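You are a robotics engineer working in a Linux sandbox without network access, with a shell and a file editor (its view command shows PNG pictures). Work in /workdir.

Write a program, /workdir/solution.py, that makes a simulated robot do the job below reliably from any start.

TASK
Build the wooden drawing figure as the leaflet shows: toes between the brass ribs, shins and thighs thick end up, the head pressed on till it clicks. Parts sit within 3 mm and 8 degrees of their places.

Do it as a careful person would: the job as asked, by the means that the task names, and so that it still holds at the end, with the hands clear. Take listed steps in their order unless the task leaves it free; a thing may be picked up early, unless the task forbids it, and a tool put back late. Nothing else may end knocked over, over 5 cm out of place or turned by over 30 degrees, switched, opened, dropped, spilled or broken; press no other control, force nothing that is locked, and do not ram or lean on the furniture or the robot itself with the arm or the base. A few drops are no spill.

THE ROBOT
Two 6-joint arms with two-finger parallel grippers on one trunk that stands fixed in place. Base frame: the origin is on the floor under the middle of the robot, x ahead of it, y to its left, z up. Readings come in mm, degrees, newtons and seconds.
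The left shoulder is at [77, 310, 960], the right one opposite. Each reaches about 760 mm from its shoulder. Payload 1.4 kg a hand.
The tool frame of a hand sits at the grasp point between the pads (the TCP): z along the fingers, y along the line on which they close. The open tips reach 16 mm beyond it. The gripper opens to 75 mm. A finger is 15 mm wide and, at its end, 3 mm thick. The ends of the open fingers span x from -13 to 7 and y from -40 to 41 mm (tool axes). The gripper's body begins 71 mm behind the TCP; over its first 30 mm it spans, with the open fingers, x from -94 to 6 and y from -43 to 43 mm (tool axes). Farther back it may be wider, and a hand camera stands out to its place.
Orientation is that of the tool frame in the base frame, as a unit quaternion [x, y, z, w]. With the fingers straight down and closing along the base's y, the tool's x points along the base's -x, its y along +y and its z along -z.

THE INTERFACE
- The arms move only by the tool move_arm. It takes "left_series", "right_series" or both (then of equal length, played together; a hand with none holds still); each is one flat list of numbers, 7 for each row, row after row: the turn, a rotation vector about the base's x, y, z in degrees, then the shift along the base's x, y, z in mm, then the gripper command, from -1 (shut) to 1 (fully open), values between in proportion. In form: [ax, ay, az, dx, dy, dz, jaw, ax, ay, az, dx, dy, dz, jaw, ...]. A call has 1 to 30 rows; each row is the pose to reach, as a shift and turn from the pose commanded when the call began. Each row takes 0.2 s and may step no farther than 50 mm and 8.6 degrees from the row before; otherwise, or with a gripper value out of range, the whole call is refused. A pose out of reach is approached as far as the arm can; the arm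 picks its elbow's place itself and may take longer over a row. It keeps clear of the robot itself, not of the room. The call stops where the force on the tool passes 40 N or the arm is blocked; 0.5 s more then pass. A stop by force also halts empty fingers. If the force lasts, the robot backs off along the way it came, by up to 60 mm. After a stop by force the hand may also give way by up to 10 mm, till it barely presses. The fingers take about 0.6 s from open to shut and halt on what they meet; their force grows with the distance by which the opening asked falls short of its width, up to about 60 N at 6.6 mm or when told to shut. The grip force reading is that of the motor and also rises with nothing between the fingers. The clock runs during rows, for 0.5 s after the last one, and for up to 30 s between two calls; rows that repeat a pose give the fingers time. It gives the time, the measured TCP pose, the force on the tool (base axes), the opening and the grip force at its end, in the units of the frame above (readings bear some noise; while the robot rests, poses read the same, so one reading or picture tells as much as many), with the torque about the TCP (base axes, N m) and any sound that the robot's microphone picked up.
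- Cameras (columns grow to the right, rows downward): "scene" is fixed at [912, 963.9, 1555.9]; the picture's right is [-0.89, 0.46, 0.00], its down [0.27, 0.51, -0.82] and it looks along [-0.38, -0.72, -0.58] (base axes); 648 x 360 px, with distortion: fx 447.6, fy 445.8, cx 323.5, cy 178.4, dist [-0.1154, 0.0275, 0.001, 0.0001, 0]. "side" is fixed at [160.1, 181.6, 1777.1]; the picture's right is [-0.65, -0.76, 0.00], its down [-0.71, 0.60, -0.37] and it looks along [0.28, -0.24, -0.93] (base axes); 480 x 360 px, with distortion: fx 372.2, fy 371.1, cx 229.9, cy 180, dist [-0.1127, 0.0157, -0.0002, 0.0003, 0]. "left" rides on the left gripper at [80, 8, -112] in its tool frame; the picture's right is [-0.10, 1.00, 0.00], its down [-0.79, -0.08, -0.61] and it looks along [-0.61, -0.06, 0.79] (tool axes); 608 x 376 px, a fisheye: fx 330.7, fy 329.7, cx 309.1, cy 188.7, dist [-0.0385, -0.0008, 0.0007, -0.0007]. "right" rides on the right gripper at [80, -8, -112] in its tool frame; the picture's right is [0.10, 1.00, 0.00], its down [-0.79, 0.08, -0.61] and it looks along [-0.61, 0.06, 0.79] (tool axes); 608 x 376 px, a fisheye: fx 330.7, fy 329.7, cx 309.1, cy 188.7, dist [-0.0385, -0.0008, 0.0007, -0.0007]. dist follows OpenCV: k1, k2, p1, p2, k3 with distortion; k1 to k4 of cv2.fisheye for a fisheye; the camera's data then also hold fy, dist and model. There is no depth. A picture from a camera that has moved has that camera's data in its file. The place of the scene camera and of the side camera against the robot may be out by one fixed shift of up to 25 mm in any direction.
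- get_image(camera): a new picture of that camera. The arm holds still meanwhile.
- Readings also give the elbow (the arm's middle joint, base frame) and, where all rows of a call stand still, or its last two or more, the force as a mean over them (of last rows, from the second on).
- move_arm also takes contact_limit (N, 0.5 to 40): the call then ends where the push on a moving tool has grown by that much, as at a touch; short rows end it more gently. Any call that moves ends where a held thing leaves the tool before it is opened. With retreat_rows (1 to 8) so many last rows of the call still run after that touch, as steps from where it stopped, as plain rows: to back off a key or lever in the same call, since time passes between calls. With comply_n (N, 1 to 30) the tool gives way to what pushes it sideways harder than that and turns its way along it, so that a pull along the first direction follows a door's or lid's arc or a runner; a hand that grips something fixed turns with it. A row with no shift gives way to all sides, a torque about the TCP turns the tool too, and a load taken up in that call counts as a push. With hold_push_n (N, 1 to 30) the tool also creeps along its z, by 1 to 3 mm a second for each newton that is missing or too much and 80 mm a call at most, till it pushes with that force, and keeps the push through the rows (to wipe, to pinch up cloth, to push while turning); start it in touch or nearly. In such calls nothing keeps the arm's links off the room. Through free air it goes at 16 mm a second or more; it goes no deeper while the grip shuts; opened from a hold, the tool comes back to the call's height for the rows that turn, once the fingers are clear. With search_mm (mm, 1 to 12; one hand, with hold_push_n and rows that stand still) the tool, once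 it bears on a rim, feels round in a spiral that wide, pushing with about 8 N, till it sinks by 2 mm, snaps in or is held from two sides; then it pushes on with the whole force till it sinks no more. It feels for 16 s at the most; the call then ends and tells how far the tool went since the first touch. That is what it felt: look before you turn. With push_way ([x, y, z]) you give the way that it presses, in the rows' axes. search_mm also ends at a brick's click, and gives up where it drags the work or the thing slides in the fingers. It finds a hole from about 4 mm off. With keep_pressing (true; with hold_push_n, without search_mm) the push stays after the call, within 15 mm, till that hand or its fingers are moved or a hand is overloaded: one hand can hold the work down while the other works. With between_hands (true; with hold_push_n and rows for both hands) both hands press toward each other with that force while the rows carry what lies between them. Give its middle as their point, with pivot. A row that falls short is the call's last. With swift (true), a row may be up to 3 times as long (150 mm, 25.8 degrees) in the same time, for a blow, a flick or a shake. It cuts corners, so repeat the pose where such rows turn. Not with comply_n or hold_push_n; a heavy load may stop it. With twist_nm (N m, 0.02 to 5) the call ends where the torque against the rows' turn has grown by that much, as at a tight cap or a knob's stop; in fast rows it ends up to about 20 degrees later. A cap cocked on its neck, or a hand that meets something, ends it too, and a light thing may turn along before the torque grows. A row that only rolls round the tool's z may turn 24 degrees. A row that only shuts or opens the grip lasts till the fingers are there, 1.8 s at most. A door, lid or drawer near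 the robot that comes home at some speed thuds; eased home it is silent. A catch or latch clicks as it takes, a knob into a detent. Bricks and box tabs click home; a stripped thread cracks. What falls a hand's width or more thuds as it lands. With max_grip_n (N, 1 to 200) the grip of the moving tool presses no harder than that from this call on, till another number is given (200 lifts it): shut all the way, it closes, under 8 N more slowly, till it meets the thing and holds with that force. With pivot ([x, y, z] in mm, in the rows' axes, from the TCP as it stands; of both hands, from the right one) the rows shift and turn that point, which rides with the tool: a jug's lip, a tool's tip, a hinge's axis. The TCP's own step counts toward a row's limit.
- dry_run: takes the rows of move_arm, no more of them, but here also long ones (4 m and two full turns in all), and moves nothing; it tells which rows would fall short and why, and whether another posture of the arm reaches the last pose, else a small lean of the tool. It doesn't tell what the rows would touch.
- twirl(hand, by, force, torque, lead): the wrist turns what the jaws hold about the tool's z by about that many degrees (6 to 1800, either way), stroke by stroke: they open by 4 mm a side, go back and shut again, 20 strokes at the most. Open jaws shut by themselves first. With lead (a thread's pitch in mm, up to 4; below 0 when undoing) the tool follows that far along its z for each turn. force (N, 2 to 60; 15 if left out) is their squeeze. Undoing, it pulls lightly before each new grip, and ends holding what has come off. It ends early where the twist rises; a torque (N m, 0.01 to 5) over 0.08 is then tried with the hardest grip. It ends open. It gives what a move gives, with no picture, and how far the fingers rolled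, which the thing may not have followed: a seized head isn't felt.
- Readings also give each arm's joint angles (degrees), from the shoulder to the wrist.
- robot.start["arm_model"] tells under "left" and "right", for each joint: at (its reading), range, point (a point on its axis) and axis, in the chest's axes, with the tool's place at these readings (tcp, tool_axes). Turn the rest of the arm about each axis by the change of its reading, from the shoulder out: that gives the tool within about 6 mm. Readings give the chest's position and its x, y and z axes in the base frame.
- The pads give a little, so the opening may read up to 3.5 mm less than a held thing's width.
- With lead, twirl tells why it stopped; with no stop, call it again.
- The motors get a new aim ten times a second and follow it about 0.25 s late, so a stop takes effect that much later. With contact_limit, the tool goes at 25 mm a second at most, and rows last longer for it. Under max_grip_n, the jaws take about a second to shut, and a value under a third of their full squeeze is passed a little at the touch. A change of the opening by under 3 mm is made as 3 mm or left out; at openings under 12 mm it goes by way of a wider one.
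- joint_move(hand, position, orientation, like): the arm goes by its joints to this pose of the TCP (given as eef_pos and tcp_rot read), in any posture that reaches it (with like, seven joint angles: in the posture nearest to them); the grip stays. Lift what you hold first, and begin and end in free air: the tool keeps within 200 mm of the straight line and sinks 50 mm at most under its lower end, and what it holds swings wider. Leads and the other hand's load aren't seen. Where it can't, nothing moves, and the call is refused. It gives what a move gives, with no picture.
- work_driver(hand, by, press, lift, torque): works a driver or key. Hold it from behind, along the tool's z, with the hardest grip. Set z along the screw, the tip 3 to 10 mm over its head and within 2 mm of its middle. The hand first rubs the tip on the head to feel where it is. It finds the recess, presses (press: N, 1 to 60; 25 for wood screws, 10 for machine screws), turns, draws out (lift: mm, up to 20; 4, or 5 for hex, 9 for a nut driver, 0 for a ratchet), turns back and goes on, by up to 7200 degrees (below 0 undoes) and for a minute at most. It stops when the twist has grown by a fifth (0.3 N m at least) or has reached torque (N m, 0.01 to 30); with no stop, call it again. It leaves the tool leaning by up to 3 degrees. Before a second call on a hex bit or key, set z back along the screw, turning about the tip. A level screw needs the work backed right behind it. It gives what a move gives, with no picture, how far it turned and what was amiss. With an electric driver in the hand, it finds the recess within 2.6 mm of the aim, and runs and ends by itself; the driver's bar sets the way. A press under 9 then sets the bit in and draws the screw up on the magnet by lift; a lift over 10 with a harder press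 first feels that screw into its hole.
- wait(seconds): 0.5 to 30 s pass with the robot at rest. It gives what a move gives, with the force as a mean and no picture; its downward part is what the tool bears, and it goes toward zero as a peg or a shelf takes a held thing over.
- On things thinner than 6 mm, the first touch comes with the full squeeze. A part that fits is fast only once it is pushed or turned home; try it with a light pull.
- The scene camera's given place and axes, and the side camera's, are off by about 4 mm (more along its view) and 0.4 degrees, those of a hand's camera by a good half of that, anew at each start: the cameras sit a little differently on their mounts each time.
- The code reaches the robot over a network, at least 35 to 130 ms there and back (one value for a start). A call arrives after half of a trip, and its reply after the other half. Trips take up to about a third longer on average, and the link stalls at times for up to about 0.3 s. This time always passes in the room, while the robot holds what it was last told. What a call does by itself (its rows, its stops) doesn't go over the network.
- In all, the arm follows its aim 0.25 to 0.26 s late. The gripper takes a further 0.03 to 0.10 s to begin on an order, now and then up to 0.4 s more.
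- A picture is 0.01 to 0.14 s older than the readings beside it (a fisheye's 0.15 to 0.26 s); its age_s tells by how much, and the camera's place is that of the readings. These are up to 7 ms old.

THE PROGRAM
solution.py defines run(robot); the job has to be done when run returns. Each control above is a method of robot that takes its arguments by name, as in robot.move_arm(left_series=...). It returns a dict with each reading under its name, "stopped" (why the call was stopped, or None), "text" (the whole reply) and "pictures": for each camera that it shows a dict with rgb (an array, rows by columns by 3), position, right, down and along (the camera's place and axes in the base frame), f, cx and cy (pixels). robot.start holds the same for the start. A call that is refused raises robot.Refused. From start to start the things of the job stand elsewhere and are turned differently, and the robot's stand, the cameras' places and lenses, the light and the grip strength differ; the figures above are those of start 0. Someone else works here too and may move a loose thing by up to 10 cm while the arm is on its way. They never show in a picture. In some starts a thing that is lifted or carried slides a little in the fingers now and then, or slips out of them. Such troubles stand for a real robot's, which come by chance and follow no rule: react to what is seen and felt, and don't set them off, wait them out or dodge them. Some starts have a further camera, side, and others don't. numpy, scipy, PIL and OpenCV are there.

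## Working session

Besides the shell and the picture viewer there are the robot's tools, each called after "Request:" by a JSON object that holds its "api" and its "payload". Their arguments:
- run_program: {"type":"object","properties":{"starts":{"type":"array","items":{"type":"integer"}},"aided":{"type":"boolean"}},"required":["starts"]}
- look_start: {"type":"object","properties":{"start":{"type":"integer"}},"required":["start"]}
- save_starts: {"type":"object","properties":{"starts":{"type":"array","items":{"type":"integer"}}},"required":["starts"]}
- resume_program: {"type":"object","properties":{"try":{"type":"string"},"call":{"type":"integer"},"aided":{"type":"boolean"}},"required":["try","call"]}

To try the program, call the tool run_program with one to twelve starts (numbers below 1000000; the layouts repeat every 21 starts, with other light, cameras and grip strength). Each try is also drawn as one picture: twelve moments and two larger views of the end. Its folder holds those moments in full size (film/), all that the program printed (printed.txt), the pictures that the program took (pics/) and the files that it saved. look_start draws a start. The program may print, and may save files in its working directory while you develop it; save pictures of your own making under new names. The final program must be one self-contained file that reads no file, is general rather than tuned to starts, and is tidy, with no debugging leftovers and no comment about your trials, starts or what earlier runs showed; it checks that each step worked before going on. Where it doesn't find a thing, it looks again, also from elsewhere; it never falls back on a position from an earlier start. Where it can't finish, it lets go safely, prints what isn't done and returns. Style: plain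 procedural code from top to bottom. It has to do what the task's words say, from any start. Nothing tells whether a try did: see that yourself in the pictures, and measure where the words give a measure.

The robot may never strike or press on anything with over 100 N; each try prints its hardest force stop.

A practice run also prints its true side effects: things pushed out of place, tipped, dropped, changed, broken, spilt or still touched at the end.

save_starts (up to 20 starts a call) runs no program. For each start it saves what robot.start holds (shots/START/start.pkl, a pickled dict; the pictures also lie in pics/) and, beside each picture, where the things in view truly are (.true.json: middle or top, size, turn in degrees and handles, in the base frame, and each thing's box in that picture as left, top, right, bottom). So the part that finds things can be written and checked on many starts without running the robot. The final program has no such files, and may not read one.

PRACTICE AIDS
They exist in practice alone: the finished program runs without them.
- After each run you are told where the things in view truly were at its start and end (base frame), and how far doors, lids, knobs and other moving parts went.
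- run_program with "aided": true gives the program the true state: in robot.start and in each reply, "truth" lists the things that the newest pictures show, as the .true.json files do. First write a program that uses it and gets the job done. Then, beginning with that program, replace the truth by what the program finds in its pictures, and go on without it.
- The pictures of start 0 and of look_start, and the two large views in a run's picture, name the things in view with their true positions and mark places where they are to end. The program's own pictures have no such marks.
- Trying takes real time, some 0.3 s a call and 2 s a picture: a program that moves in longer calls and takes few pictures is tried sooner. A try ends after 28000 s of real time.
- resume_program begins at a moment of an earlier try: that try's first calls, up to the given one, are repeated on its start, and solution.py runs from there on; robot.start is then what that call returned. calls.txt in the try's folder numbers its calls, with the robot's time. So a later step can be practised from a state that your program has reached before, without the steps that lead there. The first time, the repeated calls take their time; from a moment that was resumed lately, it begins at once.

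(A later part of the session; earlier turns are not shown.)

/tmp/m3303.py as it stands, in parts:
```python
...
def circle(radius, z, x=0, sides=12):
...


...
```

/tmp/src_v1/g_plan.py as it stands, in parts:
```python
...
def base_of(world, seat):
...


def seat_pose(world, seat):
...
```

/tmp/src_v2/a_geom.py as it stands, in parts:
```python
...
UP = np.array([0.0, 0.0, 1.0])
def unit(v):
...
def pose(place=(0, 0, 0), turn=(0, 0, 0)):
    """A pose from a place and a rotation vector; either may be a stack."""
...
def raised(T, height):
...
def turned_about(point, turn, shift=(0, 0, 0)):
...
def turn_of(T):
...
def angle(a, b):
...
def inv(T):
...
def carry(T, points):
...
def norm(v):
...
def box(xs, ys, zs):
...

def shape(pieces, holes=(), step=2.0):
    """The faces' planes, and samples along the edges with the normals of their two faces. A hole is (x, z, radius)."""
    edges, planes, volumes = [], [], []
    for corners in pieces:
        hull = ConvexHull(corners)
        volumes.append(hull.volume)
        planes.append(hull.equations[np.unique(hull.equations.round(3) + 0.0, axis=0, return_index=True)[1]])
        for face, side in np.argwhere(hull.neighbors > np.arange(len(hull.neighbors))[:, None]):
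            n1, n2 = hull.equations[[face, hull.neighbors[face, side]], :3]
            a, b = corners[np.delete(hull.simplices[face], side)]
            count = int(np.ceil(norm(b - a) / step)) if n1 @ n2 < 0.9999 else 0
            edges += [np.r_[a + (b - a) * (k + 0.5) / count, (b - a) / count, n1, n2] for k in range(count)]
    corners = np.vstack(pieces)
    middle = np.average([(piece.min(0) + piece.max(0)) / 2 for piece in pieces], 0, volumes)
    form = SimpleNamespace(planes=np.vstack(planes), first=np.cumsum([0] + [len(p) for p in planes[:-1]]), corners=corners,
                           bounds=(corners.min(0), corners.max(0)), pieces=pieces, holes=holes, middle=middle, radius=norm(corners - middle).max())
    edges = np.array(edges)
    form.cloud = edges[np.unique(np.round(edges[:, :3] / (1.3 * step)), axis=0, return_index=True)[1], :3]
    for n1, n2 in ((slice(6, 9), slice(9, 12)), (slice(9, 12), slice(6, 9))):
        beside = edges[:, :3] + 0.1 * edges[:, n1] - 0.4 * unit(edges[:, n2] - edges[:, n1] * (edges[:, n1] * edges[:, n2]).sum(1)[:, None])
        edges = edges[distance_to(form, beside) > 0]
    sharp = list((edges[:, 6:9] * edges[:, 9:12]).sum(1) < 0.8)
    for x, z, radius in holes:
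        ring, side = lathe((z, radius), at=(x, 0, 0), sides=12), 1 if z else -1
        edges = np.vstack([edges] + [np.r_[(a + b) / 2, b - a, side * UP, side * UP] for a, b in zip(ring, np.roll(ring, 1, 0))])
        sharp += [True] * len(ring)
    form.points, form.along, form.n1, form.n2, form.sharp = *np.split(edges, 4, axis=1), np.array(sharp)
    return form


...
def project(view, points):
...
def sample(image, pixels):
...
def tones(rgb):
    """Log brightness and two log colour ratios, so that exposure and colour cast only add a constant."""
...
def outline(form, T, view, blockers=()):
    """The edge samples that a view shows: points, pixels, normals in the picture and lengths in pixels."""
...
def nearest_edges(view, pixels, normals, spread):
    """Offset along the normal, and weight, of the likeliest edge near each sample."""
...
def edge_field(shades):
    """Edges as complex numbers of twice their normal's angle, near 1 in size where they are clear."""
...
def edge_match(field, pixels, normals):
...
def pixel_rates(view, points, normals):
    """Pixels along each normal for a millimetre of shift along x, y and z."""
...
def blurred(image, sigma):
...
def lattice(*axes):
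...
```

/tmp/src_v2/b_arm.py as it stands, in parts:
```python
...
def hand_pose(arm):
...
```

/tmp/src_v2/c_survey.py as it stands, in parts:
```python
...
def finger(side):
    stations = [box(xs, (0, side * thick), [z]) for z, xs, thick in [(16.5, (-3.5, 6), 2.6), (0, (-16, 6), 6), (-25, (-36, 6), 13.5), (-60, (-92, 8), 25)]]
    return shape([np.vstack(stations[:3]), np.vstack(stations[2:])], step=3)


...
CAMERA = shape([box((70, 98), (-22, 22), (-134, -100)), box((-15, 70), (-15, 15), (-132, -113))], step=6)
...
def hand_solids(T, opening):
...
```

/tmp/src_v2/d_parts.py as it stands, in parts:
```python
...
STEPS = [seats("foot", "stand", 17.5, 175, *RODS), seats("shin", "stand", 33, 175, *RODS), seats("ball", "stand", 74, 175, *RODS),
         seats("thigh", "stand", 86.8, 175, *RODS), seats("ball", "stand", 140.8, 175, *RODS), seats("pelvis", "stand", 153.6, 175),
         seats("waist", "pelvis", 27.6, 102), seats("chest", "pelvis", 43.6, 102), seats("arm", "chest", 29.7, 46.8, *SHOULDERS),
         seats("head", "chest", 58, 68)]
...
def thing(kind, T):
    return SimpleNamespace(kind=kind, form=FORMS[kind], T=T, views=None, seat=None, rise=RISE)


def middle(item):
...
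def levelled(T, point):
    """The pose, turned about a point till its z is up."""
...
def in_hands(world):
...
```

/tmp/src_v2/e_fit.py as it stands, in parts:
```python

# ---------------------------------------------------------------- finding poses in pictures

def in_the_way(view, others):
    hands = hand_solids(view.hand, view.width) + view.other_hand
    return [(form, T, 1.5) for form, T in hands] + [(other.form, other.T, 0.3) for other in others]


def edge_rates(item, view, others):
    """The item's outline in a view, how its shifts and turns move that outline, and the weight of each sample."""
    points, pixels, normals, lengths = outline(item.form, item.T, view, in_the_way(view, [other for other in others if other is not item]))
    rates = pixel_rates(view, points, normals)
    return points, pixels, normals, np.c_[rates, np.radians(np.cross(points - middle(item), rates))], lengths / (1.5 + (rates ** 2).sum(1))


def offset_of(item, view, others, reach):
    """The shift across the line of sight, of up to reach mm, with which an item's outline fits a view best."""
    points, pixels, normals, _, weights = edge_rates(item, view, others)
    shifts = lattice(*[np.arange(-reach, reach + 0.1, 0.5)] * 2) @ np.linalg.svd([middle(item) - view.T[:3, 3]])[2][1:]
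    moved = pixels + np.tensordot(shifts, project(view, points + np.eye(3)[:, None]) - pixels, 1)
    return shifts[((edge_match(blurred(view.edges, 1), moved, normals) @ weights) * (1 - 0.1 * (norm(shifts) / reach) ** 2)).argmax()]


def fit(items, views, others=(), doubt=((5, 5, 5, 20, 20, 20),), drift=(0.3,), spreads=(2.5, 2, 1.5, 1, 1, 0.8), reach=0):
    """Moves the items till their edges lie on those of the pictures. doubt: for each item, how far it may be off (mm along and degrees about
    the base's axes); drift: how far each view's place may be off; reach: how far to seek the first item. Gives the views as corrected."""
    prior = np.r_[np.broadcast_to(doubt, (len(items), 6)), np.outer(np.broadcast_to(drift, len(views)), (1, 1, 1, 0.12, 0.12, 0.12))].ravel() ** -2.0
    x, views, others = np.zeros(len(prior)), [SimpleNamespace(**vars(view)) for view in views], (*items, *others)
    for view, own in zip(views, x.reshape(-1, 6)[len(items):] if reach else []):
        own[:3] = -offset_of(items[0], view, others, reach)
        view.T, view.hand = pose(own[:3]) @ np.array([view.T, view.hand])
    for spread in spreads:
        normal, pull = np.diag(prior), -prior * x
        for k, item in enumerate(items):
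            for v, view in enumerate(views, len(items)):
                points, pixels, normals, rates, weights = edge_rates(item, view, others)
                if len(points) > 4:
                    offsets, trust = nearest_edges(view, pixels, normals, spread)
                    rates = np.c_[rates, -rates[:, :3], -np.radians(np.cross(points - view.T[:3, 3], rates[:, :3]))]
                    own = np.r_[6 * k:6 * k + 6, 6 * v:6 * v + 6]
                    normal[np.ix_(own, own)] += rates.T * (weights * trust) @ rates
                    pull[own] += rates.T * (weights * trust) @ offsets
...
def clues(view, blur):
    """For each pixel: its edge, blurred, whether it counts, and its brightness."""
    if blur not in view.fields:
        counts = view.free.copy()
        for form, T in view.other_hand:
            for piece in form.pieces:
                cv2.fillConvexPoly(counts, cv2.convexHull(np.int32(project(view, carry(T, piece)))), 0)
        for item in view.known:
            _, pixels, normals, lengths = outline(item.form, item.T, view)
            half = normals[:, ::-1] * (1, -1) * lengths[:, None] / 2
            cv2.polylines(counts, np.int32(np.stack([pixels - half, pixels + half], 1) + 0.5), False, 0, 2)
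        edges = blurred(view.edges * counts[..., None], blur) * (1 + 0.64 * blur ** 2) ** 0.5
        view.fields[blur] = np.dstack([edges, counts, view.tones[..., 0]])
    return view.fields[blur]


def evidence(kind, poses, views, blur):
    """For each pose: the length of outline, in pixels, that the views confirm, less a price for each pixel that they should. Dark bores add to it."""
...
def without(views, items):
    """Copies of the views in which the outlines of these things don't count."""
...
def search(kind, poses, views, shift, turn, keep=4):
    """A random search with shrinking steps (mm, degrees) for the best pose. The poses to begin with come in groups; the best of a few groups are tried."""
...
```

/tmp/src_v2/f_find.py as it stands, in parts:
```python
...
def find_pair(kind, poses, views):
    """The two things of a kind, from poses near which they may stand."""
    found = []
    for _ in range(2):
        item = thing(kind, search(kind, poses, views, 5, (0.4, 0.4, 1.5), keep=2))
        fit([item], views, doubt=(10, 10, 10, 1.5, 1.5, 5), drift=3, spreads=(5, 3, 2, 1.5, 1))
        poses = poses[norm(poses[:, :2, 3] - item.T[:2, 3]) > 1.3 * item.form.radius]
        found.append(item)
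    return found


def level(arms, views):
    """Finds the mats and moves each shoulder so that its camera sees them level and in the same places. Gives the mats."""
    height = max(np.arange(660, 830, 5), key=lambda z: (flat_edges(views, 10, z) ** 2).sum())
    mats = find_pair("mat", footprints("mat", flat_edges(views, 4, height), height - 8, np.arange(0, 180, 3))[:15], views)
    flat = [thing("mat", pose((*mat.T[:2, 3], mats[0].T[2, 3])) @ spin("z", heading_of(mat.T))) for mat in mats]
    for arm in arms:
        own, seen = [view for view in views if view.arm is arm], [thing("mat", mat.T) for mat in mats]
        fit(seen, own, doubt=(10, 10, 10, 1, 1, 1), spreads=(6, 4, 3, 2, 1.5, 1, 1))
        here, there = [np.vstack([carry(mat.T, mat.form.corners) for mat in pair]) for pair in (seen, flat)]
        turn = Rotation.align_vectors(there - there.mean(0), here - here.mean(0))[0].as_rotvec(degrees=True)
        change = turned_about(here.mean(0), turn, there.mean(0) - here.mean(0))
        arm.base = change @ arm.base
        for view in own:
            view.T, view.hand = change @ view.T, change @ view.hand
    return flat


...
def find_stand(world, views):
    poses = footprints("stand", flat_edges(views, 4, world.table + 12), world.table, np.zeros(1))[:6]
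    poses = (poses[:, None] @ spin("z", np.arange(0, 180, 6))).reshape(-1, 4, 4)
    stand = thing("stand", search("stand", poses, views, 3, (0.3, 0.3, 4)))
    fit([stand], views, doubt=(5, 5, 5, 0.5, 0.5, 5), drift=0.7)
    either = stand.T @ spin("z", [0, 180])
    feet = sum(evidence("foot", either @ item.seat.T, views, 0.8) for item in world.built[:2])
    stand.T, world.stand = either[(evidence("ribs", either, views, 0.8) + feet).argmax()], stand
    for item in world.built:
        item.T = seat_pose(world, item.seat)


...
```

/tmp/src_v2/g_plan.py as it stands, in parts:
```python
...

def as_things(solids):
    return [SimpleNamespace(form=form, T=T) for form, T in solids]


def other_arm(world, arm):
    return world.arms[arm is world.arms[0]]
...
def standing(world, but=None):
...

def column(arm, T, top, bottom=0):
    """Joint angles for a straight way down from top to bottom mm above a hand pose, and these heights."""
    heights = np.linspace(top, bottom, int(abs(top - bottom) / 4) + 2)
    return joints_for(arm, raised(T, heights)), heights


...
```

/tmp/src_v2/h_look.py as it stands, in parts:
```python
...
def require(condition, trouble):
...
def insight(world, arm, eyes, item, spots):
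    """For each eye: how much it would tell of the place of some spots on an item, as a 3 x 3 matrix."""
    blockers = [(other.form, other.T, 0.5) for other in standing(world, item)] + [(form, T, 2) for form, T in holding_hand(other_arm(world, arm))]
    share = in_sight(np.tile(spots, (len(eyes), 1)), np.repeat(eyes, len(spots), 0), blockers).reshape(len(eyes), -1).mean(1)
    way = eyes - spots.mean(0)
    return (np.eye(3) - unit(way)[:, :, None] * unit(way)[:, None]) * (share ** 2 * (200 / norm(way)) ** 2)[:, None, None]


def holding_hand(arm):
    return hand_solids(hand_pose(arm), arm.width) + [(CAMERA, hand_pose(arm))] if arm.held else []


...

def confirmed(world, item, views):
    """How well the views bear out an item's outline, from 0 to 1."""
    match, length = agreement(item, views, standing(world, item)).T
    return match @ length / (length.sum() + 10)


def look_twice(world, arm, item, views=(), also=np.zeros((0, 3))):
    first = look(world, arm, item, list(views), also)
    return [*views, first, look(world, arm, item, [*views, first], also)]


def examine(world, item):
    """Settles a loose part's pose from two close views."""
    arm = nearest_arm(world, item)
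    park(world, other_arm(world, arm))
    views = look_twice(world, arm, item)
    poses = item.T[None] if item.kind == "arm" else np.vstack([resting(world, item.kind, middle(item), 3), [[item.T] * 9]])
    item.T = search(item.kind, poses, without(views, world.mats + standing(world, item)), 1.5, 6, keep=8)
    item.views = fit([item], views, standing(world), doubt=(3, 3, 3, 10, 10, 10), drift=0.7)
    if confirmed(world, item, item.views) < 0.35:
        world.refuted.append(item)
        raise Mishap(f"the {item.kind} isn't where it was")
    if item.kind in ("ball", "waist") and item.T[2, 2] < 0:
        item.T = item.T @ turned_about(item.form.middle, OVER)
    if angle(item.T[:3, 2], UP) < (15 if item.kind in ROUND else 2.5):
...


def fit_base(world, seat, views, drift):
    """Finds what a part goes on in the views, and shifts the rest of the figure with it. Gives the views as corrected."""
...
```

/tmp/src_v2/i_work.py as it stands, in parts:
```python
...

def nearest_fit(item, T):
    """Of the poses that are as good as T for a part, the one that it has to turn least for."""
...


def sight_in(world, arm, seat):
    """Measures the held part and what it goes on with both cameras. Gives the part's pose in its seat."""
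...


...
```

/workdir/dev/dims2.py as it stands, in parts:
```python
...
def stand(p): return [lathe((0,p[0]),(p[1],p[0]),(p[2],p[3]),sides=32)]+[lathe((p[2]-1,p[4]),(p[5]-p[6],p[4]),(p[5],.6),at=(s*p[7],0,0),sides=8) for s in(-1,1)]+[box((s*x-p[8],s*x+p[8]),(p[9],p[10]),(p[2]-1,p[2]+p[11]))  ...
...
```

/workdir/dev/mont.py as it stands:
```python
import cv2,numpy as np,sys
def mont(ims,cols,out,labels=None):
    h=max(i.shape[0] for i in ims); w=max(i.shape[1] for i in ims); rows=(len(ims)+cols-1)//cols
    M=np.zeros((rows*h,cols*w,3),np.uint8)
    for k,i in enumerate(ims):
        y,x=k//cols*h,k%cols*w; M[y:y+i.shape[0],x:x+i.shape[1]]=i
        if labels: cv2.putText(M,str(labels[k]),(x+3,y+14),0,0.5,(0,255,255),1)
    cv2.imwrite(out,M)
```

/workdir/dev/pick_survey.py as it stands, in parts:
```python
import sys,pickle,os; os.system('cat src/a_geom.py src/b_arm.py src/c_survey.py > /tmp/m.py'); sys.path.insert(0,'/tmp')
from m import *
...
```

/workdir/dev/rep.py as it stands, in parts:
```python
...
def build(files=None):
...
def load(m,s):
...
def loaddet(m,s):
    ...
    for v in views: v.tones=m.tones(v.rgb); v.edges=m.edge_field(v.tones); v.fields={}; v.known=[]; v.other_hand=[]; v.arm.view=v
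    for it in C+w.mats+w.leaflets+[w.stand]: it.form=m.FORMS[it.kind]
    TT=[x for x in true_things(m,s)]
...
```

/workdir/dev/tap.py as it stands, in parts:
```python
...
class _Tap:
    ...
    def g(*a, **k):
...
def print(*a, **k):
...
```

```bash
cd /workdir && cat > dev/bench.py <<'EOF'
from rep import *
from types import SimpleNamespace as NS
def load_case(m,f):
    c=pickle.load(open(f,'rb'))
    def th(d):
        it=m.thing(d['kind'],d['T'].copy()); it.seat=m.STEPS[d['seat'][0]][d['seat'][1]] if d['seat'] else None; return it
    w=NS(stand=th(c['stand']),table=c['table'],**{k:[th(x) for x in c[k]] for k in('built','loose','fixed','leaflets','mats')})
    it=th(c['item']); it.in_hand=c['in_hand']; it.width=c['width']; w.arms=[NS(held=it),NS(held=None)]; V=[]
    for d in c['views']:
        v=NS(**d); v.tones=m.tones(v.rgb); v.edges=m.edge_field(v.tones); v.fields={}; v.known=[]; v.other_hand=[]; V.append(v)
    return w,it,m.STEPS[c['seat'][0]][c['seat'][1]],V,c
def crop(m,v,groups,others,X,half,size=240):
    z=m.unit(X-v.T[:3,3]); x=m.unit(np.cross(z,m.UP)); y=np.cross(z,x); g=np.linspace(-half,half,size)
    im=cv2.remap(np.ascontiguousarray(v.rgb[...,::-1]),m.project(v,X+g[None,:,None]*x+g[:,None,None]*y).astype(np.float32),None,cv2.INTER_CUBIC)
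    im=np.uint8(255*(im/255.)**0.7)
    for P,col in groups:
        D=P-v.T[:3,3]; D=D/(D@z)[:,None]*m.norm(X-v.T[:3,3])
        for a,b in zip(D@x,D@y):
            if abs(a)<half and abs(b)<half: cv2.circle(im,(int(round((a/half+1)/2*(size-1)*4)),int(round((b/half+1)/2*(size-1)*4))),2,col,-1,cv2.LINE_AA,2)
    return im
EOF
cat > /tmp/a.py <<'EOF'
import sys; sys.path.insert(0,'/workdir/dev')
from bench import *
m=build(); fs=sorted(glob.glob('cases/*')); ims=[]
for f in fs[::5][:10]:
    w,it,seat,V,c=load_case(m,f)
    F=[NS(form=a,T=b) for a,b in m.hand_solids(V[0].hand,V[0].width)]
    for v in V[1:]:
        s=m.offset_of(F[0],v,F+[it],9); v.T=m.pose(-s)@v.T
        v=m.fit(F[:2],[v],F[2:]+[it],doubt=(.01,)*6,drift=1.5)[0]
        ims.append(crop(m,v,[(m.outline(x.form,x.T,v,[(o.form,o.T,0.3) for o in F+[it] if o is not x])[0],(255,255,0)) for x in F],[],m.carry(V[0].hand,(-10,0,-10)),45,240)); print(s.round(1),end=' ')
mont(ims,5,'/tmp/v.png')
EOF
python3 /tmp/a.py
```

```text
[3.  0.8 1.9] [ 0.4  2.5 -0.9] [-1.6 -0.  -0. ] [ 0.8 -0.2 -1.9] [-0.7  0.6  2.9] [-2.2 -1.3  4.8] [-1.6 -0.2 -0. ] [ 1.2 -1.2 -1.3] [ 2.9  0.8 -3. ] [-1.1  1.3  2.4] [-1.3  1.1  3.7] [-0.6 -5.5 -3. ] [-1.  -1.1 -4.2] [-4.  -1.7  4.8] [ 1.3 -0.5  0.8] [-0.9 -0.7  4.9] [-0.1  1.5  4. ] [-2.3  0.  -0.9] [ 1.8 -0.3 -0.9] [-0.7 -2.5  1.4] 
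```

View /tmp/v.png

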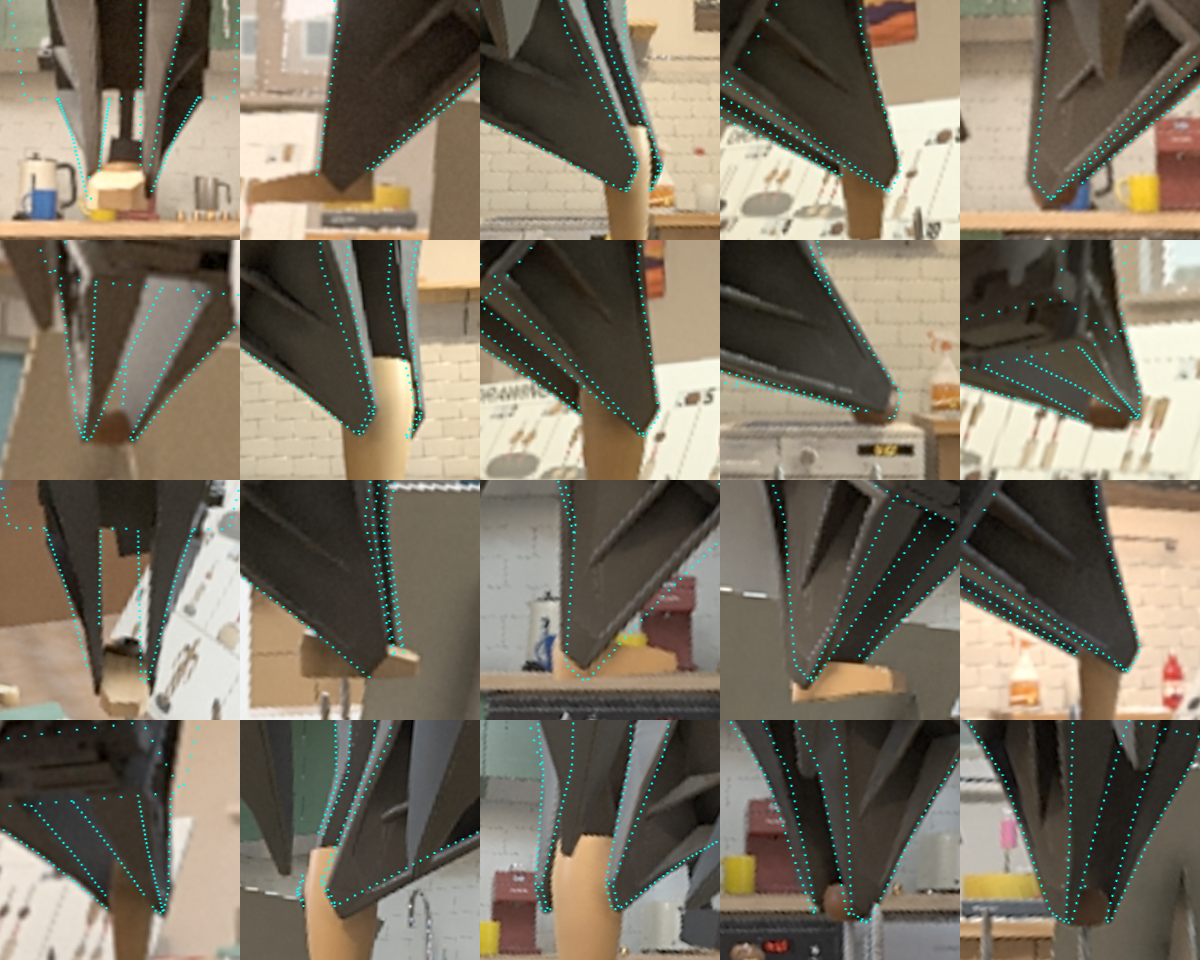

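```bash
cd /workdir && python3 - <<'EOF'
def sub(path, a, b):
    s=open(path).read(); assert s.count(a)==1,(path,a,s.count(a)); open(path,'w').write(s.replace(a,b))
p='src/e_fit.py'
s=open(p).read(); j=s.index('LOOKS = ')
s='''

# ---------------------------------------------------------------- finding poses in pictures

def as_things(solids, margin=0.3):
    return [SimpleNamespace(form=form, T=T, margin=margin) for form, T in solids]


def outline_of(group, view, others):
    """The edge samples that a view shows of some things, past its own hand, each other and the others."""
    scene = list({id(item): item for item in [*group, *others, *view.other_hand, *as_things(hand_solids(view.hand, view.width), 1)]}.values())
    parts = [outline(item.form, item.T, view, [(other.form, other.T, other.margin) for other in scene if other is not item]) for item in group]
    return [np.concatenate(column) for column in zip(*parts)]


def edge_rates(group, view, others):
    """The group's outline in a view, how its shifts and turns move that outline, and the weight of each sample."""
    points, pixels, normals, lengths = outline_of(group, view, others)
    rates = pixel_rates(view, points, normals)
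    return points, pixels, normals, np.c_[rates, np.radians(np.cross(points - middle(group[0]), rates))], lengths / (1.5 + (rates ** 2).sum(1))


def match_when_shifted(group, view, others, shifts):
    """How well the group's outline fits a view for each of many small shifts; the largest count a little less."""
    points, pixels, normals, _, weights = edge_rates(group, view, others)
    moved = pixels + np.tensordot(shifts, project(view, points + np.eye(3)[:, None]) - pixels, 1)
    return edge_match(blurred(view.edges, 1), moved, normals) @ weights * (1 - 0.1 * (norm(shifts) / shifts.max()) ** 2)


def aligned(view, group, others, reach):
    """A copy of the view, shifted across its line of sight by up to reach mm so that the group fits it best."""
    shifts = lattice(*[np.arange(-reach, reach + 0.1, 0.5)] * 2) @ np.linalg.svd([middle(group[0]) - view.T[:3, 3]])[2][1:]
    back = pose(-shifts[match_when_shifted(group, view, others, shifts).argmax()])
    return SimpleNamespace(**vars(view) | {"T": back @ view.T, "hand": back @ view.hand})


def shift_to_fit(group, views, others, reach):
    """Shifts the group by up to reach mm to where it fits all the views best."""
    shifts = lattice(*[np.linspace(-reach, reach, 15)] * 3)
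    shift = shifts[sum(match_when_shifted(group, view, others, shifts) for view in views).argmax()]
    for item in group:
        item.T = pose(shift) @ item.T


def fit(groups, views, others=(), doubt=((5, 5, 5, 20, 20, 20),), drift=(0.3,), spreads=(2.5, 2, 1.5, 1, 1, 0.8), axes=np.eye(3)):
    """Moves rigid groups of things till their edges lie on those of the pictures, and gives the views as corrected. doubt: for each group, how far
    it may be off (mm along and degrees about the base's axes, or the given axes for the first one); drift: how far each view's place may be off."""
    prior = np.diag(np.r_[np.broadcast_to(doubt, (len(groups), 6)), np.outer(np.broadcast_to(drift, len(views)), (1, 1, 1, 0.12, 0.12, 0.12))].ravel() ** -2.0)
    prior[:6, :6] = np.kron(np.eye(2), axes) @ prior[:6, :6] @ np.kron(np.eye(2), axes.T)
    x, views, others = np.zeros(len(prior)), [SimpleNamespace(**vars(view)) for view in views], sum(groups, list(others))
    for spread in spreads:
        normal, pull = prior.copy(), -prior @ x
        for k, group in enumerate(groups):
            for v, view in enumerate(views, len(groups)):
                points, pixels, normals, rates, weights = edge_rates(group, view, others)
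                if len(points) > 4:
                    offsets, trust = nearest_edges(view, pixels, normals, spread)
                    rates = np.c_[rates, -rates[:, :3], -np.radians(np.cross(points - view.T[:3, 3], rates[:, :3]))]
                    own = np.r_[6 * k:6 * k + 6, 6 * v:6 * v + 6]
                    normal[np.ix_(own, own)] += rates.T * (weights * trust) @ rates
                    pull[own] += rates.T * (weights * trust) @ offsets
        change = np.linalg.solve(normal, pull)
        x += change
        for group, step in zip(groups, change.reshape(-1, 6)):
            move = turned_about(middle(group[0]), step[3:], step[:3])
            for item in group:
                item.T = move @ item.T
        for view, step in zip(views, change.reshape(-1, 6)[len(groups):]):
            view.T, view.hand = turned_about(view.T[:3, 3], step[3:], step[:3]) @ np.array([view.T, view.hand])
    return views


def agreement(group, views, others):
    """How well the views bear out a group's outline, from 0 to 1."""
    matched, length = 0, 10
    for view in views:
        _, pixels, normals, lengths = outline_of(group, view, others)
        matched += np.max([edge_match(view.edges, pixels + k * normals, normals) for k in (-1, 0, 1)], 0) @ lengths
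        length += lengths.sum()
    return matched / length


'''+s[j:]
s=s.replace('''        for form, T in view.other_hand:
            for piece in form.pieces:
                cv2.fillConvexPoly(counts, cv2.convexHull(np.int32(project(view, carry(T, piece)))), 0)''','''        for item in view.other_hand:
            for piece in item.form.pieces:
                cv2.fillConvexPoly(counts, cv2.convexHull(np.int32(project(view, carry(item.T, piece)))), 0)''')
open(p,'w').write(s)
sub('src/g_plan.py','''def as_things(solids):
    return [SimpleNamespace(form=form, T=T) for form, T in solids]


''','')
sub('src/d_parts.py','T=T, views=None','T=T, margin=0.3, views=None')
p='src/f_find.py'
sub(p,'fit([item], views, doubt=(10','fit([[item]], views, doubt=(10')
sub(p,'fit(seen, own,','fit([[mat] for mat in seen], own,')
sub(p,'fit([stand], views','fit([[stand]], views')
EOF
cat > dev/fing4.py <<'EOF'
from bench import *
m=build(); fs=sorted(glob.glob('cases/*'))[::2]
def fing(p,side):
    st=[m.box((p[1],p[2]),(side*p[13],side*p[3]),[p[0]]),m.box((p[4],p[5]),(side*p[13],side*p[6]),[0]),m.box((p[7],p[8]),(side*p[13],side*p[9]),[-25]),m.box((p[10],p[11]),(side*p[13],side*p[12]),[-60])]
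    f=m.shape([np.vstack(st[:3]),np.vstack(st[2:])],step=3); f.sharp[:]=False; return f
p=np.array([16.5,-3.5,6,2.6,-16,6,6,-36,6,13.5,-92,8,25,0.])
C=[load_case(m,f) for f in fs]
def things(p,c):
    w,it,seat,V,_=c; it.T=V[0].hand@it.in_hand
    return [NS(form=FF[s],T=V[0].hand@m.pose((0,s*V[0].width/2,0)),margin=0.3) for s in(-1,1)],[it,NS(form=m.PALM,T=V[0].hand,margin=0)]
def setp(p):
    global FF; FF={s:fing(p,s) for s in(-1,1)}
def score(p):
    setp(p); t=0
    for c in C:
        G,O=things(p,c)
        for k,v in enumerate(c[3]):
            v=NS(**vars(v)); v.hand=m.pose((0,0,5000))
            P,px,n,l=m.outline_of(G,v,O); wt=l*np.exp(-m.norm(P-c[3][0].hand[:3,3])/50)
            t+=(m.edge_match(v.edges,px,n)-0.3)@wt*(0.4 if k==0 else 1)
    return t/len(C)
for rnd,step in enumerate((1.5,1,0.5,0.5)):
    setp(p)
    for c in C:
        G,O=things(p,c); V=c[3]
        if rnd==0: V[1:]=[m.aligned(v,G+O[:1],O,8) for v in V[1:]]
        V[1:]=m.fit([G],V[1:],O,doubt=(.01,)*6,drift=1.5,spreads=(2,1.5,1))
    best=score(p)
    for k in range(len(p)):
        for d in(step,-step):
            q=p.copy(); q[k]+=d*(3 if k in(10,12) else 0.5 if k in (3,13) else 1); s=score(q)
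            if s>best: best,p=s,q; break
    print(round(best,1),p,flush=True)
EOF
time python3 dev/fing4.py
```

```text
50.8 [ 16.5   -3.5    6.     1.85 -17.5    6.     6.   -36.     6.    13.5  -92.     8.    25.     0.  ]
62.9 [ 15.5   -4.5    6.     1.85 -17.5    6.     6.   -37.     6.    13.5  -89.     9.    25.     0.5 ]
68.8 [ 15.5   -4.5    6.5    1.85 -18.     6.5    5.5  -37.     6.    13.   -89.     9.    26.5    0.5 ]
73.9 [ 15.5  -4.5   6.    2.1 -18.    6.5   5.  -37.    6.   13.  -87.5   8.5  26.5   0.5]
real	0m13.835s
user	0m14.613s
sys	0m0.300s
```

```bash
cd /workdir && python3 - <<'EOF'
def sub(path, a, b):
    s=open(path).read(); assert s.count(a)==1,(path,a,s.count(a)); open(path,'w').write(s.replace(a,b))
p='src/c_survey.py'
sub(p,'''[(16.5, (-3.5, 6), 2.6), (0, (-16, 6), 6), (-25, (-36, 6), 13.5), (-60, (-92, 8), 25)]]
    return shape([np.vstack(stations[:3]), np.vstack(stations[2:])], step=3)''','''[(16, (-4.5, 6), 2.3), (0, (-18, 6.3), 5.3), (-25, (-37, 6), 13), (-60, (-89, 8.5), 26)]]
    return shape([np.vstack(stations[:3]), np.vstack(stations[2:])], step=3, crisp=False)''')
p='src/a_geom.py'
sub(p,'def shape(pieces, holes=(), step=2.0):','def shape(pieces, holes=(), step=2.0, crisp=True):')
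sub(p,'A hole is (x, z, radius)."""','A hole is (x, z, radius);\n    crisp: whether edges show between two faces that are both in sight."""')
sub(p,'sharp = list((edges[:, 6:9] * edges[:, 9:12]).sum(1) < 0.8)','sharp = list(crisp & ((edges[:, 6:9] * edges[:, 9:12]).sum(1) < 0.8))')
p='src/h_look.py'
s=open(p).read(); i=s.index('def fit_base('); s=s[:i]+'''def fit_figure(world, seat, views, drift):
    """Finds the figure in the views. Gives what the seat is on, the rest of the figure, and the views as corrected."""
    base, others = base_of(world, seat), standing(world) + in_hands(world)
    rest = [item for item in [world.stand] + world.built if item is not base and item.seat is not seat]
    world.stand.T = levelled(world.stand.T, carry(world.stand.T, 170 * UP))
    for item in world.built:
        item.T = nearest_fit(item, seat_pose(world, item.seat)) if item.kind not in ("pelvis", "chest") else item.T
    shift_to_fit([base] + rest, views, others, 10)
    views = fit([[base] + rest], views, others, doubt=(2, 2, 2, 0.5, 0.5, 3), drift=drift)
    require(agreement([base] + rest, views, others) > 0.3, "the stand isn't where it was")
    return base, rest, views


def fit_hold(world, item, seat, views):
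    """Finds the held part and what it goes on in the holder's view and the other hand's. Gives how well the part is seen."""
    own, fingers, others = views[0], views[1].other_hand[:2], standing(world) + [item]
    item.T, fixed, drift = own.hand @ item.in_hand, np.full(6, 0.01), np.r_[0.01, np.full(len(views) - 1, 0.7)]
    views = [own] + fit([fingers], [aligned(view, fingers + [item], others, 8) for view in views[1:]], others, doubt=fixed, drift=1)
    base, rest, views = fit_figure(world, seat, views, drift)
    x, z, swing = lattice(np.arange(-8, 9, 2), np.arange(-8, 9, 2), np.arange(-48, 49, 8)).T
    slid = own.hand @ turned_about(item.held_at, np.outer(swing, (0, 1, 0)), np.c_[x, 0 * x, z]) @ item.in_hand
    masked, kept = without(views, standing(world)), item.T
    poses = np.array([search(item.kind, poses, masked, 0.8, 2.5) for poses in (kept[None], slid)])
    scores = evidence(item.kind, poses, masked, 0.8)
    item.T = poses[int(scores[1] > scores[0] + 0.1 * abs(scores[0]) + 3)]
    doubt = [(1.5, 0.7, 1.5, 3, 5, 3), (1, 1, 1, 0.3, 0.3, 1) if base is world.stand else (1, 1, 1, 2, 2, 2)]
    views = fit([[item], [base]], views, others, doubt, 0.5 * drift, (1.5, 1.2, 1, 0.8, 0.8), own.hand[:3, :3])
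    item.in_hand = inv(views[0].hand) @ item.T
    item.debug = scores, views
    return agreement([item], views, others)
'''
s=s.replace('''def holding_hand(arm):
    return hand_solids(hand_pose(arm), arm.width) + [(CAMERA, hand_pose(arm))] if arm.held else []''','''def holding_hand(arm):
    return as_things(hand_solids(hand_pose(arm), arm.width) + [(CAMERA, hand_pose(arm))], 1) if arm.held else []''')
s=s.replace('''[(other.form, other.T, 0.5) for other in standing(world, item)] + [(form, T, 2) for form, T in holding_hand(other_arm(world, arm))]''','''[(other.form, other.T, other.margin) for other in standing(world, item) + holding_hand(other_arm(world, arm))]''')
i=s.index('def confirmed('); j=s.index('def look_twice('); s=s[:i]+s[j:]
s=s.replace('fit([item], views, standing(world), doubt=(3, 3, 3, 10','fit([[item]], views, standing(world), doubt=(3, 3, 3, 10').replace('confirmed(world, item, item.views)','agreement([item], item.views, standing(world))')
open(p,'w').write(s)
s=open('src/i_work.py').read(); i=s.index('def nearest_fit('); j=s.index('def sight_in('); nf=s[i:j]; open('src/i_work.py','w').write(s[:i]+s[j:])
sub('src/g_plan.py','def column(',nf+'def column(')
EOF
cat > dev/hold1.py <<'EOF'
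from bench import *
m=build(); fs=[f for p in sys.argv[1:] for f in sorted(glob.glob(f'cases/*{p}*'))]; ims=[]; lab=[]; on=[]
for f in fs:
    w,it,seat,V,c=load_case(m,f); t=time.process_time()
    hand=m.as_things(m.hand_solids(V[0].hand,V[0].width)+[(m.CAMERA,V[0].hand)],1)
    for v in V[1:]: v.other_hand=hand
    it.held_at=m.carry(it.in_hand,{'foot':(0,-4,7.5),'shin':(0,0,30.6),'thigh':(0,0,39)}.get(it.kind,it.form.middle)); old=it.in_hand
    try: a=m.fit_hold(w,it,seat,V)
    except m.Mishap as e: print(f,e); continue
    goal=m.raised(m.nearest_fit(it,m.seat_pose(w,seat)),seat.lift); off=(it.T-goal)[:3,3]; sc,V=it.debug
    if off[2]<-5: on.append(m.norm(off[:2]))
    print(os.path.basename(f)[9:-4],'%.2f'%a,sc.round(),'off',off.round(1),'tilt %.0f'%m.angle(it.T[:3,2],m.UP),'hand',(m.carry(it.in_hand,it.form.middle)-m.carry(old,it.form.middle)).round(1),m.turn_of(it.in_hand@m.inv(old))[1].round(),'%.1fs'%(time.process_time()-t))
    O=m.standing(w)+[it]
    ims.append(np.hstack([crop(m,v,[(m.outline_of([it],v,O)[0],(255,0,255)),(m.outline_of([m.base_of(w,seat)],v,O)[0],(0,255,255))],O,it.T[:3,3],max(20,it.form.radius*.8),200) for v in V])); lab.append(os.path.basename(f)[9:-4])
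print('on rod rms %.2f'%np.sqrt(np.mean(np.square(on))),np.round(sorted(on),1))
mont(ims[:12],2,'/tmp/v.png',lab[:12])
EOF
python3 dev/hold1.py start2*ball foot shin thigh start5*ball pelvis
```

```text
2_0400_ball 0.56 [43. 44.] off [-2.4  0.4 11.3] tilt 2 hand [-0.1  1.  -0.6] -0.0 0.7s
2_0417_ball 0.47 [37. 36.] off [ 0.3  1.3 -9.6] tilt 3 hand [ 0.4  0.7 -0.4] 2.0 0.6s
2_0462_ball 0.57 [42. 42.] off [-2.8  2.2 11.6] tilt 4 hand [ 0.4  0.2 -2. ] -4.0 0.6s
2_0479_ball 0.55 [25. 25.] off [ -1.9   0.3 -11.4] tilt 2 hand [-0.4  0.1  0.8] -1.0 0.7s
2_0640_ball 0.54 [25. 37.] off [-4.5 -2.8  8.9] tilt 3 hand [-1.3 -2.   1.2] -3.0 0.7s
2_0654_ball 0.46 [21. 20.] off [ -0.5   0.8 -10.2] tilt 1 hand [ 1.   0.8 -1.6] -0.0 0.8s
2_0700_ball 0.47 [40. 46.] off [-4.9  0.8 12.3] tilt 3 hand [-0.  -0.5 -0.9] -1.0 0.7s
2_0737_ball 0.30 [30. 31.] off [ 0.5  0.4 11.3] tilt 4 hand [ 0.   0.4 -0.6] -4.0 0.7s
2_0747_ball 0.49 [44. 47.] off [ 0.8 -1.5 13.9] tilt 2 hand [ 0.  -0.2  0. ] -1.0 0.7s
2_0761_ball 0.30 [19. 30.] off [  4.3   0.5 -11.2] tilt 23 hand [-1.1  1.6  4.6] -22.0 0.7s
2_0773_ball 0.38 [19. 38.] off [-5.2 -0.5 10.2] tilt 18 hand [-1.4 -0.2 -0.3] 18.0 0.6s
2_0788_ball 0.35 [19. 28.] off [ 4.5 -1.8 -6.7] tilt 17 hand [-1.6 -0.9 -1.2] -16.0 0.7s
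2_0803_ball 0.33 [13. 24.] off [ 1.6 -1.6 -4.3] tilt 16 hand [-0.5 -0.4 -3.5] -15.0 0.7s
2_0125_foot 0.46 [62. 77.] off [-2.5 -1.1 13.3] tilt 1 hand [-0.8 -0.7  1.1] 0.0 0.6s
2_0141_foot 0.44 [83. 83.] off [ 2.2 -0.7 -4.8] tilt 3 hand [ 0.5 -1.7 -0.6] 0.0 0.6s
2_0202_foot 0.64 [134. 135.] off [ 0.8 -0.7 11.5] tilt 2 hand [ 1.9  1.9 -0.4] -1.0 0.8s
2_0219_foot 0.62 [93. 94.] off [  0.1  -1.5 -10.8] tilt 1 hand [-0.1 -0.1  0.4] -0.0 0.7s
3_0116_foot 0.53 [51. 66.] off [-2.5  0.5  8.3] tilt 3 hand [0.4 2.6 0.6] -3.0 0.6s
3_0133_foot 0.23 [23. 30.] off [-2.1 -8.1 -1.1] tilt 29 hand [-10.3   0.6  -4.8] -29.0 0.7s
cases/021_start5_0120_foot.pkl the stand isn't where it was
5_0218_foot 0.62 [130. 130.] off [-1.4 -0.2 12.7] tilt 2 hand [0.4 0.2 0.3] -2.0 0.6s
5_0232_foot 0.58 [94. 99.] off [-1.6  0.9 -9.4] tilt 1 hand [-0.3  0.2  0.2] -0.0 0.6s
5_0275_foot 0.63 [127. 126.] off [-4.8  0.4 12.6] tilt 5 hand [-0.1  1.1 -1.3] 4.0 0.6s
5_0289_foot 0.54 [91. 92.] off [ -0.2  -1.  -10.8] tilt 3 hand [ 1.  -0.3 -0.3] 2.0 0.6s
6_0123_foot 0.55 [129. 130.] off [-3.1 -0.6 11.5] tilt 3 hand [ 1.1 -2.2  0.1] 0.0 0.5s
6_0138_foot 0.59 [105. 101.] off [ 0.2  0.6 -7.2] tilt 4 hand [-0.4  0.5  0.5] 0.0 0.5s
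6_0168_foot 0.56 [30. 49.] off [ -1.7  -2.2 -10.1] tilt 6 hand [-1.9  0.1 -1.6] 5.0 0.6s
2_0264_shin 0.64 [100. 111.] off [-0.4 -4.3 15.1] tilt 1 hand [ 1.4 -0.4  1.3] 1.0 0.6s
2_0281_shin 0.59 [83. 90.] off [ -1.6  -1.1 -11.3] tilt 2 hand [-0.2  0.3  0.3] 1.0 0.6s
2_0328_shin 0.63 [94. 97.] off [-1.4  1.2 16.1] tilt 6 hand [ 0.2  0.3 -0.6] -6.0 0.5s
2_0355_shin 0.55 [76. 87.] off [ 0.5  1.7 -7.2] tilt 4 hand [-0.2  0.1  0.7] 4.0 0.6s
5_0330_shin 0.57 [82. 82.] off [-3.2  3.8 17.7] tilt 1 hand [-0.1 -0.1  1.4] 1.0 0.5s
5_0344_shin 0.55 [77. 83.] off [ 0.8  0.4 -9. ] tilt 1 hand [-0.5  0.2  1. ] -0.0 0.6s
5_0391_shin 0.59 [87. 88.] off [ 0.  -1.2 14.1] tilt 1 hand [-0.1  0.5  1.1] -1.0 0.5s
5_0405_shin 0.58 [86. 87.] off [-0.4  0.3 -8.5] tilt 4 hand [ 0.4  0.5 -0.4] 5.0 0.5s
2_0521_thigh 0.70 [149. 148.] off [-0.   0.3 15.7] tilt 3 hand [-0.8  0.3  1.6] -2.0 0.6s
2_0536_thigh 0.66 [180. 181.] off [-1.  -0.9 -8.7] tilt 2 hand [-0.5  0.4  1.1] 1.0 0.6s
2_0575_thigh 0.67 [148. 159.] off [-1.1 -0.7  9.5] tilt 1 hand [0.2 0.  0.8] -1.0 0.6s
2_0600_thigh 0.67 [135. 141.] off [ -2.2   0.3 -12. ] tilt 2 hand [ 0.2  0.5 -0.5] 2.0 0.6s
5_0567_thigh 0.68 [118. 148.] off [-2.   0.3 12.7] tilt 2 hand [-0.3  1.   1.3] 0.0 0.6s
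5_0585_thigh 0.71 [182. 182.] off [ -0.8  -1.1 -11.6] tilt 1 hand [-0.2  0.   0.4] 0.0 0.6s
5_0630_thigh 0.60 [ 89. 124.] off [ 3.  -0.7 11.2] tilt 3 hand [-0.7 -0.2  2.1] 2.0 0.6s
5_0644_thigh 0.61 [127. 127.] off [ -1.    1.  -11.1] tilt 2 hand [ 0.2 -0.1 -0.1] 2.0 0.6s
5_0448_ball 0.59 [68. 71.] off [ 0.6  1.7 12.3] tilt 6 hand [-2.3 -0.   1.1] 5.0 0.6s
5_0464_ball 0.54 [23. 25.] off [  0.1   1.  -11.9] tilt 5 hand [ 1.4  0.5 -1.5] 5.0 0.7s
5_0506_ball 0.52 [70. 68.] off [ 1.7 -3.5 14. ] tilt 1 hand [-1.   0.7  1.7] -1.0 0.6s
5_0520_ball 0.50 [31. 31.] off [ 0.7  2.3 -7.5] tilt 8 hand [ 1.  -0.4 -0.2] 8.0 0.6s
5_0685_ball 0.53 [49. 33.] off [ 0.1  2.3 13.8] tilt 3 hand [-0.4 -1.2  0.2] -1.0 0.7s
5_0701_ball 0.51 [39. 40.] off [-0.   0.6 -6.4] tilt 3 hand [ 0.8  0.  -1.2] 3.0 0.8s
5_0739_ball 0.55 [39. 40.] off [-1.1 -3.  13.2] tilt 3 hand [-0.7  0.8 -0.4] -3.0 0.6s
5_0756_ball 0.49 [32. 39.] off [ -0.4   0.4 -10.5] tilt 2 hand [-0.3  0.5  0.5] 1.0 0.7s
5_0797_pelvis 0.63 [310. 308.] off [-2.3 -0.2 11.3] tilt 1 hand [0.3 0.1 0.6] -0.0 0.8s
5_0811_pelvis 0.56 [256. 256.] off [ -0.1   0.2 -12.6] tilt 0 hand [-0.1  0.1  0.3] -0.0 0.8s
5_0909_pelvis 0.58 [223. 248.] off [-2.1 -0.3 13.6] tilt 5 hand [-1.6  0.2  3.8] -5.0 0.8s
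cases/021_start5_0926_pelvis.pkl the stand isn't where it was
on rod rms 1.98 [0.2 0.5 0.5 0.6 0.7 0.9 0.9 1.  1.  1.3 1.4 1.4 1.4 1.5 1.7 1.8 1.9 1.9 2.2 2.5 2.8 4.4 4.9]
```

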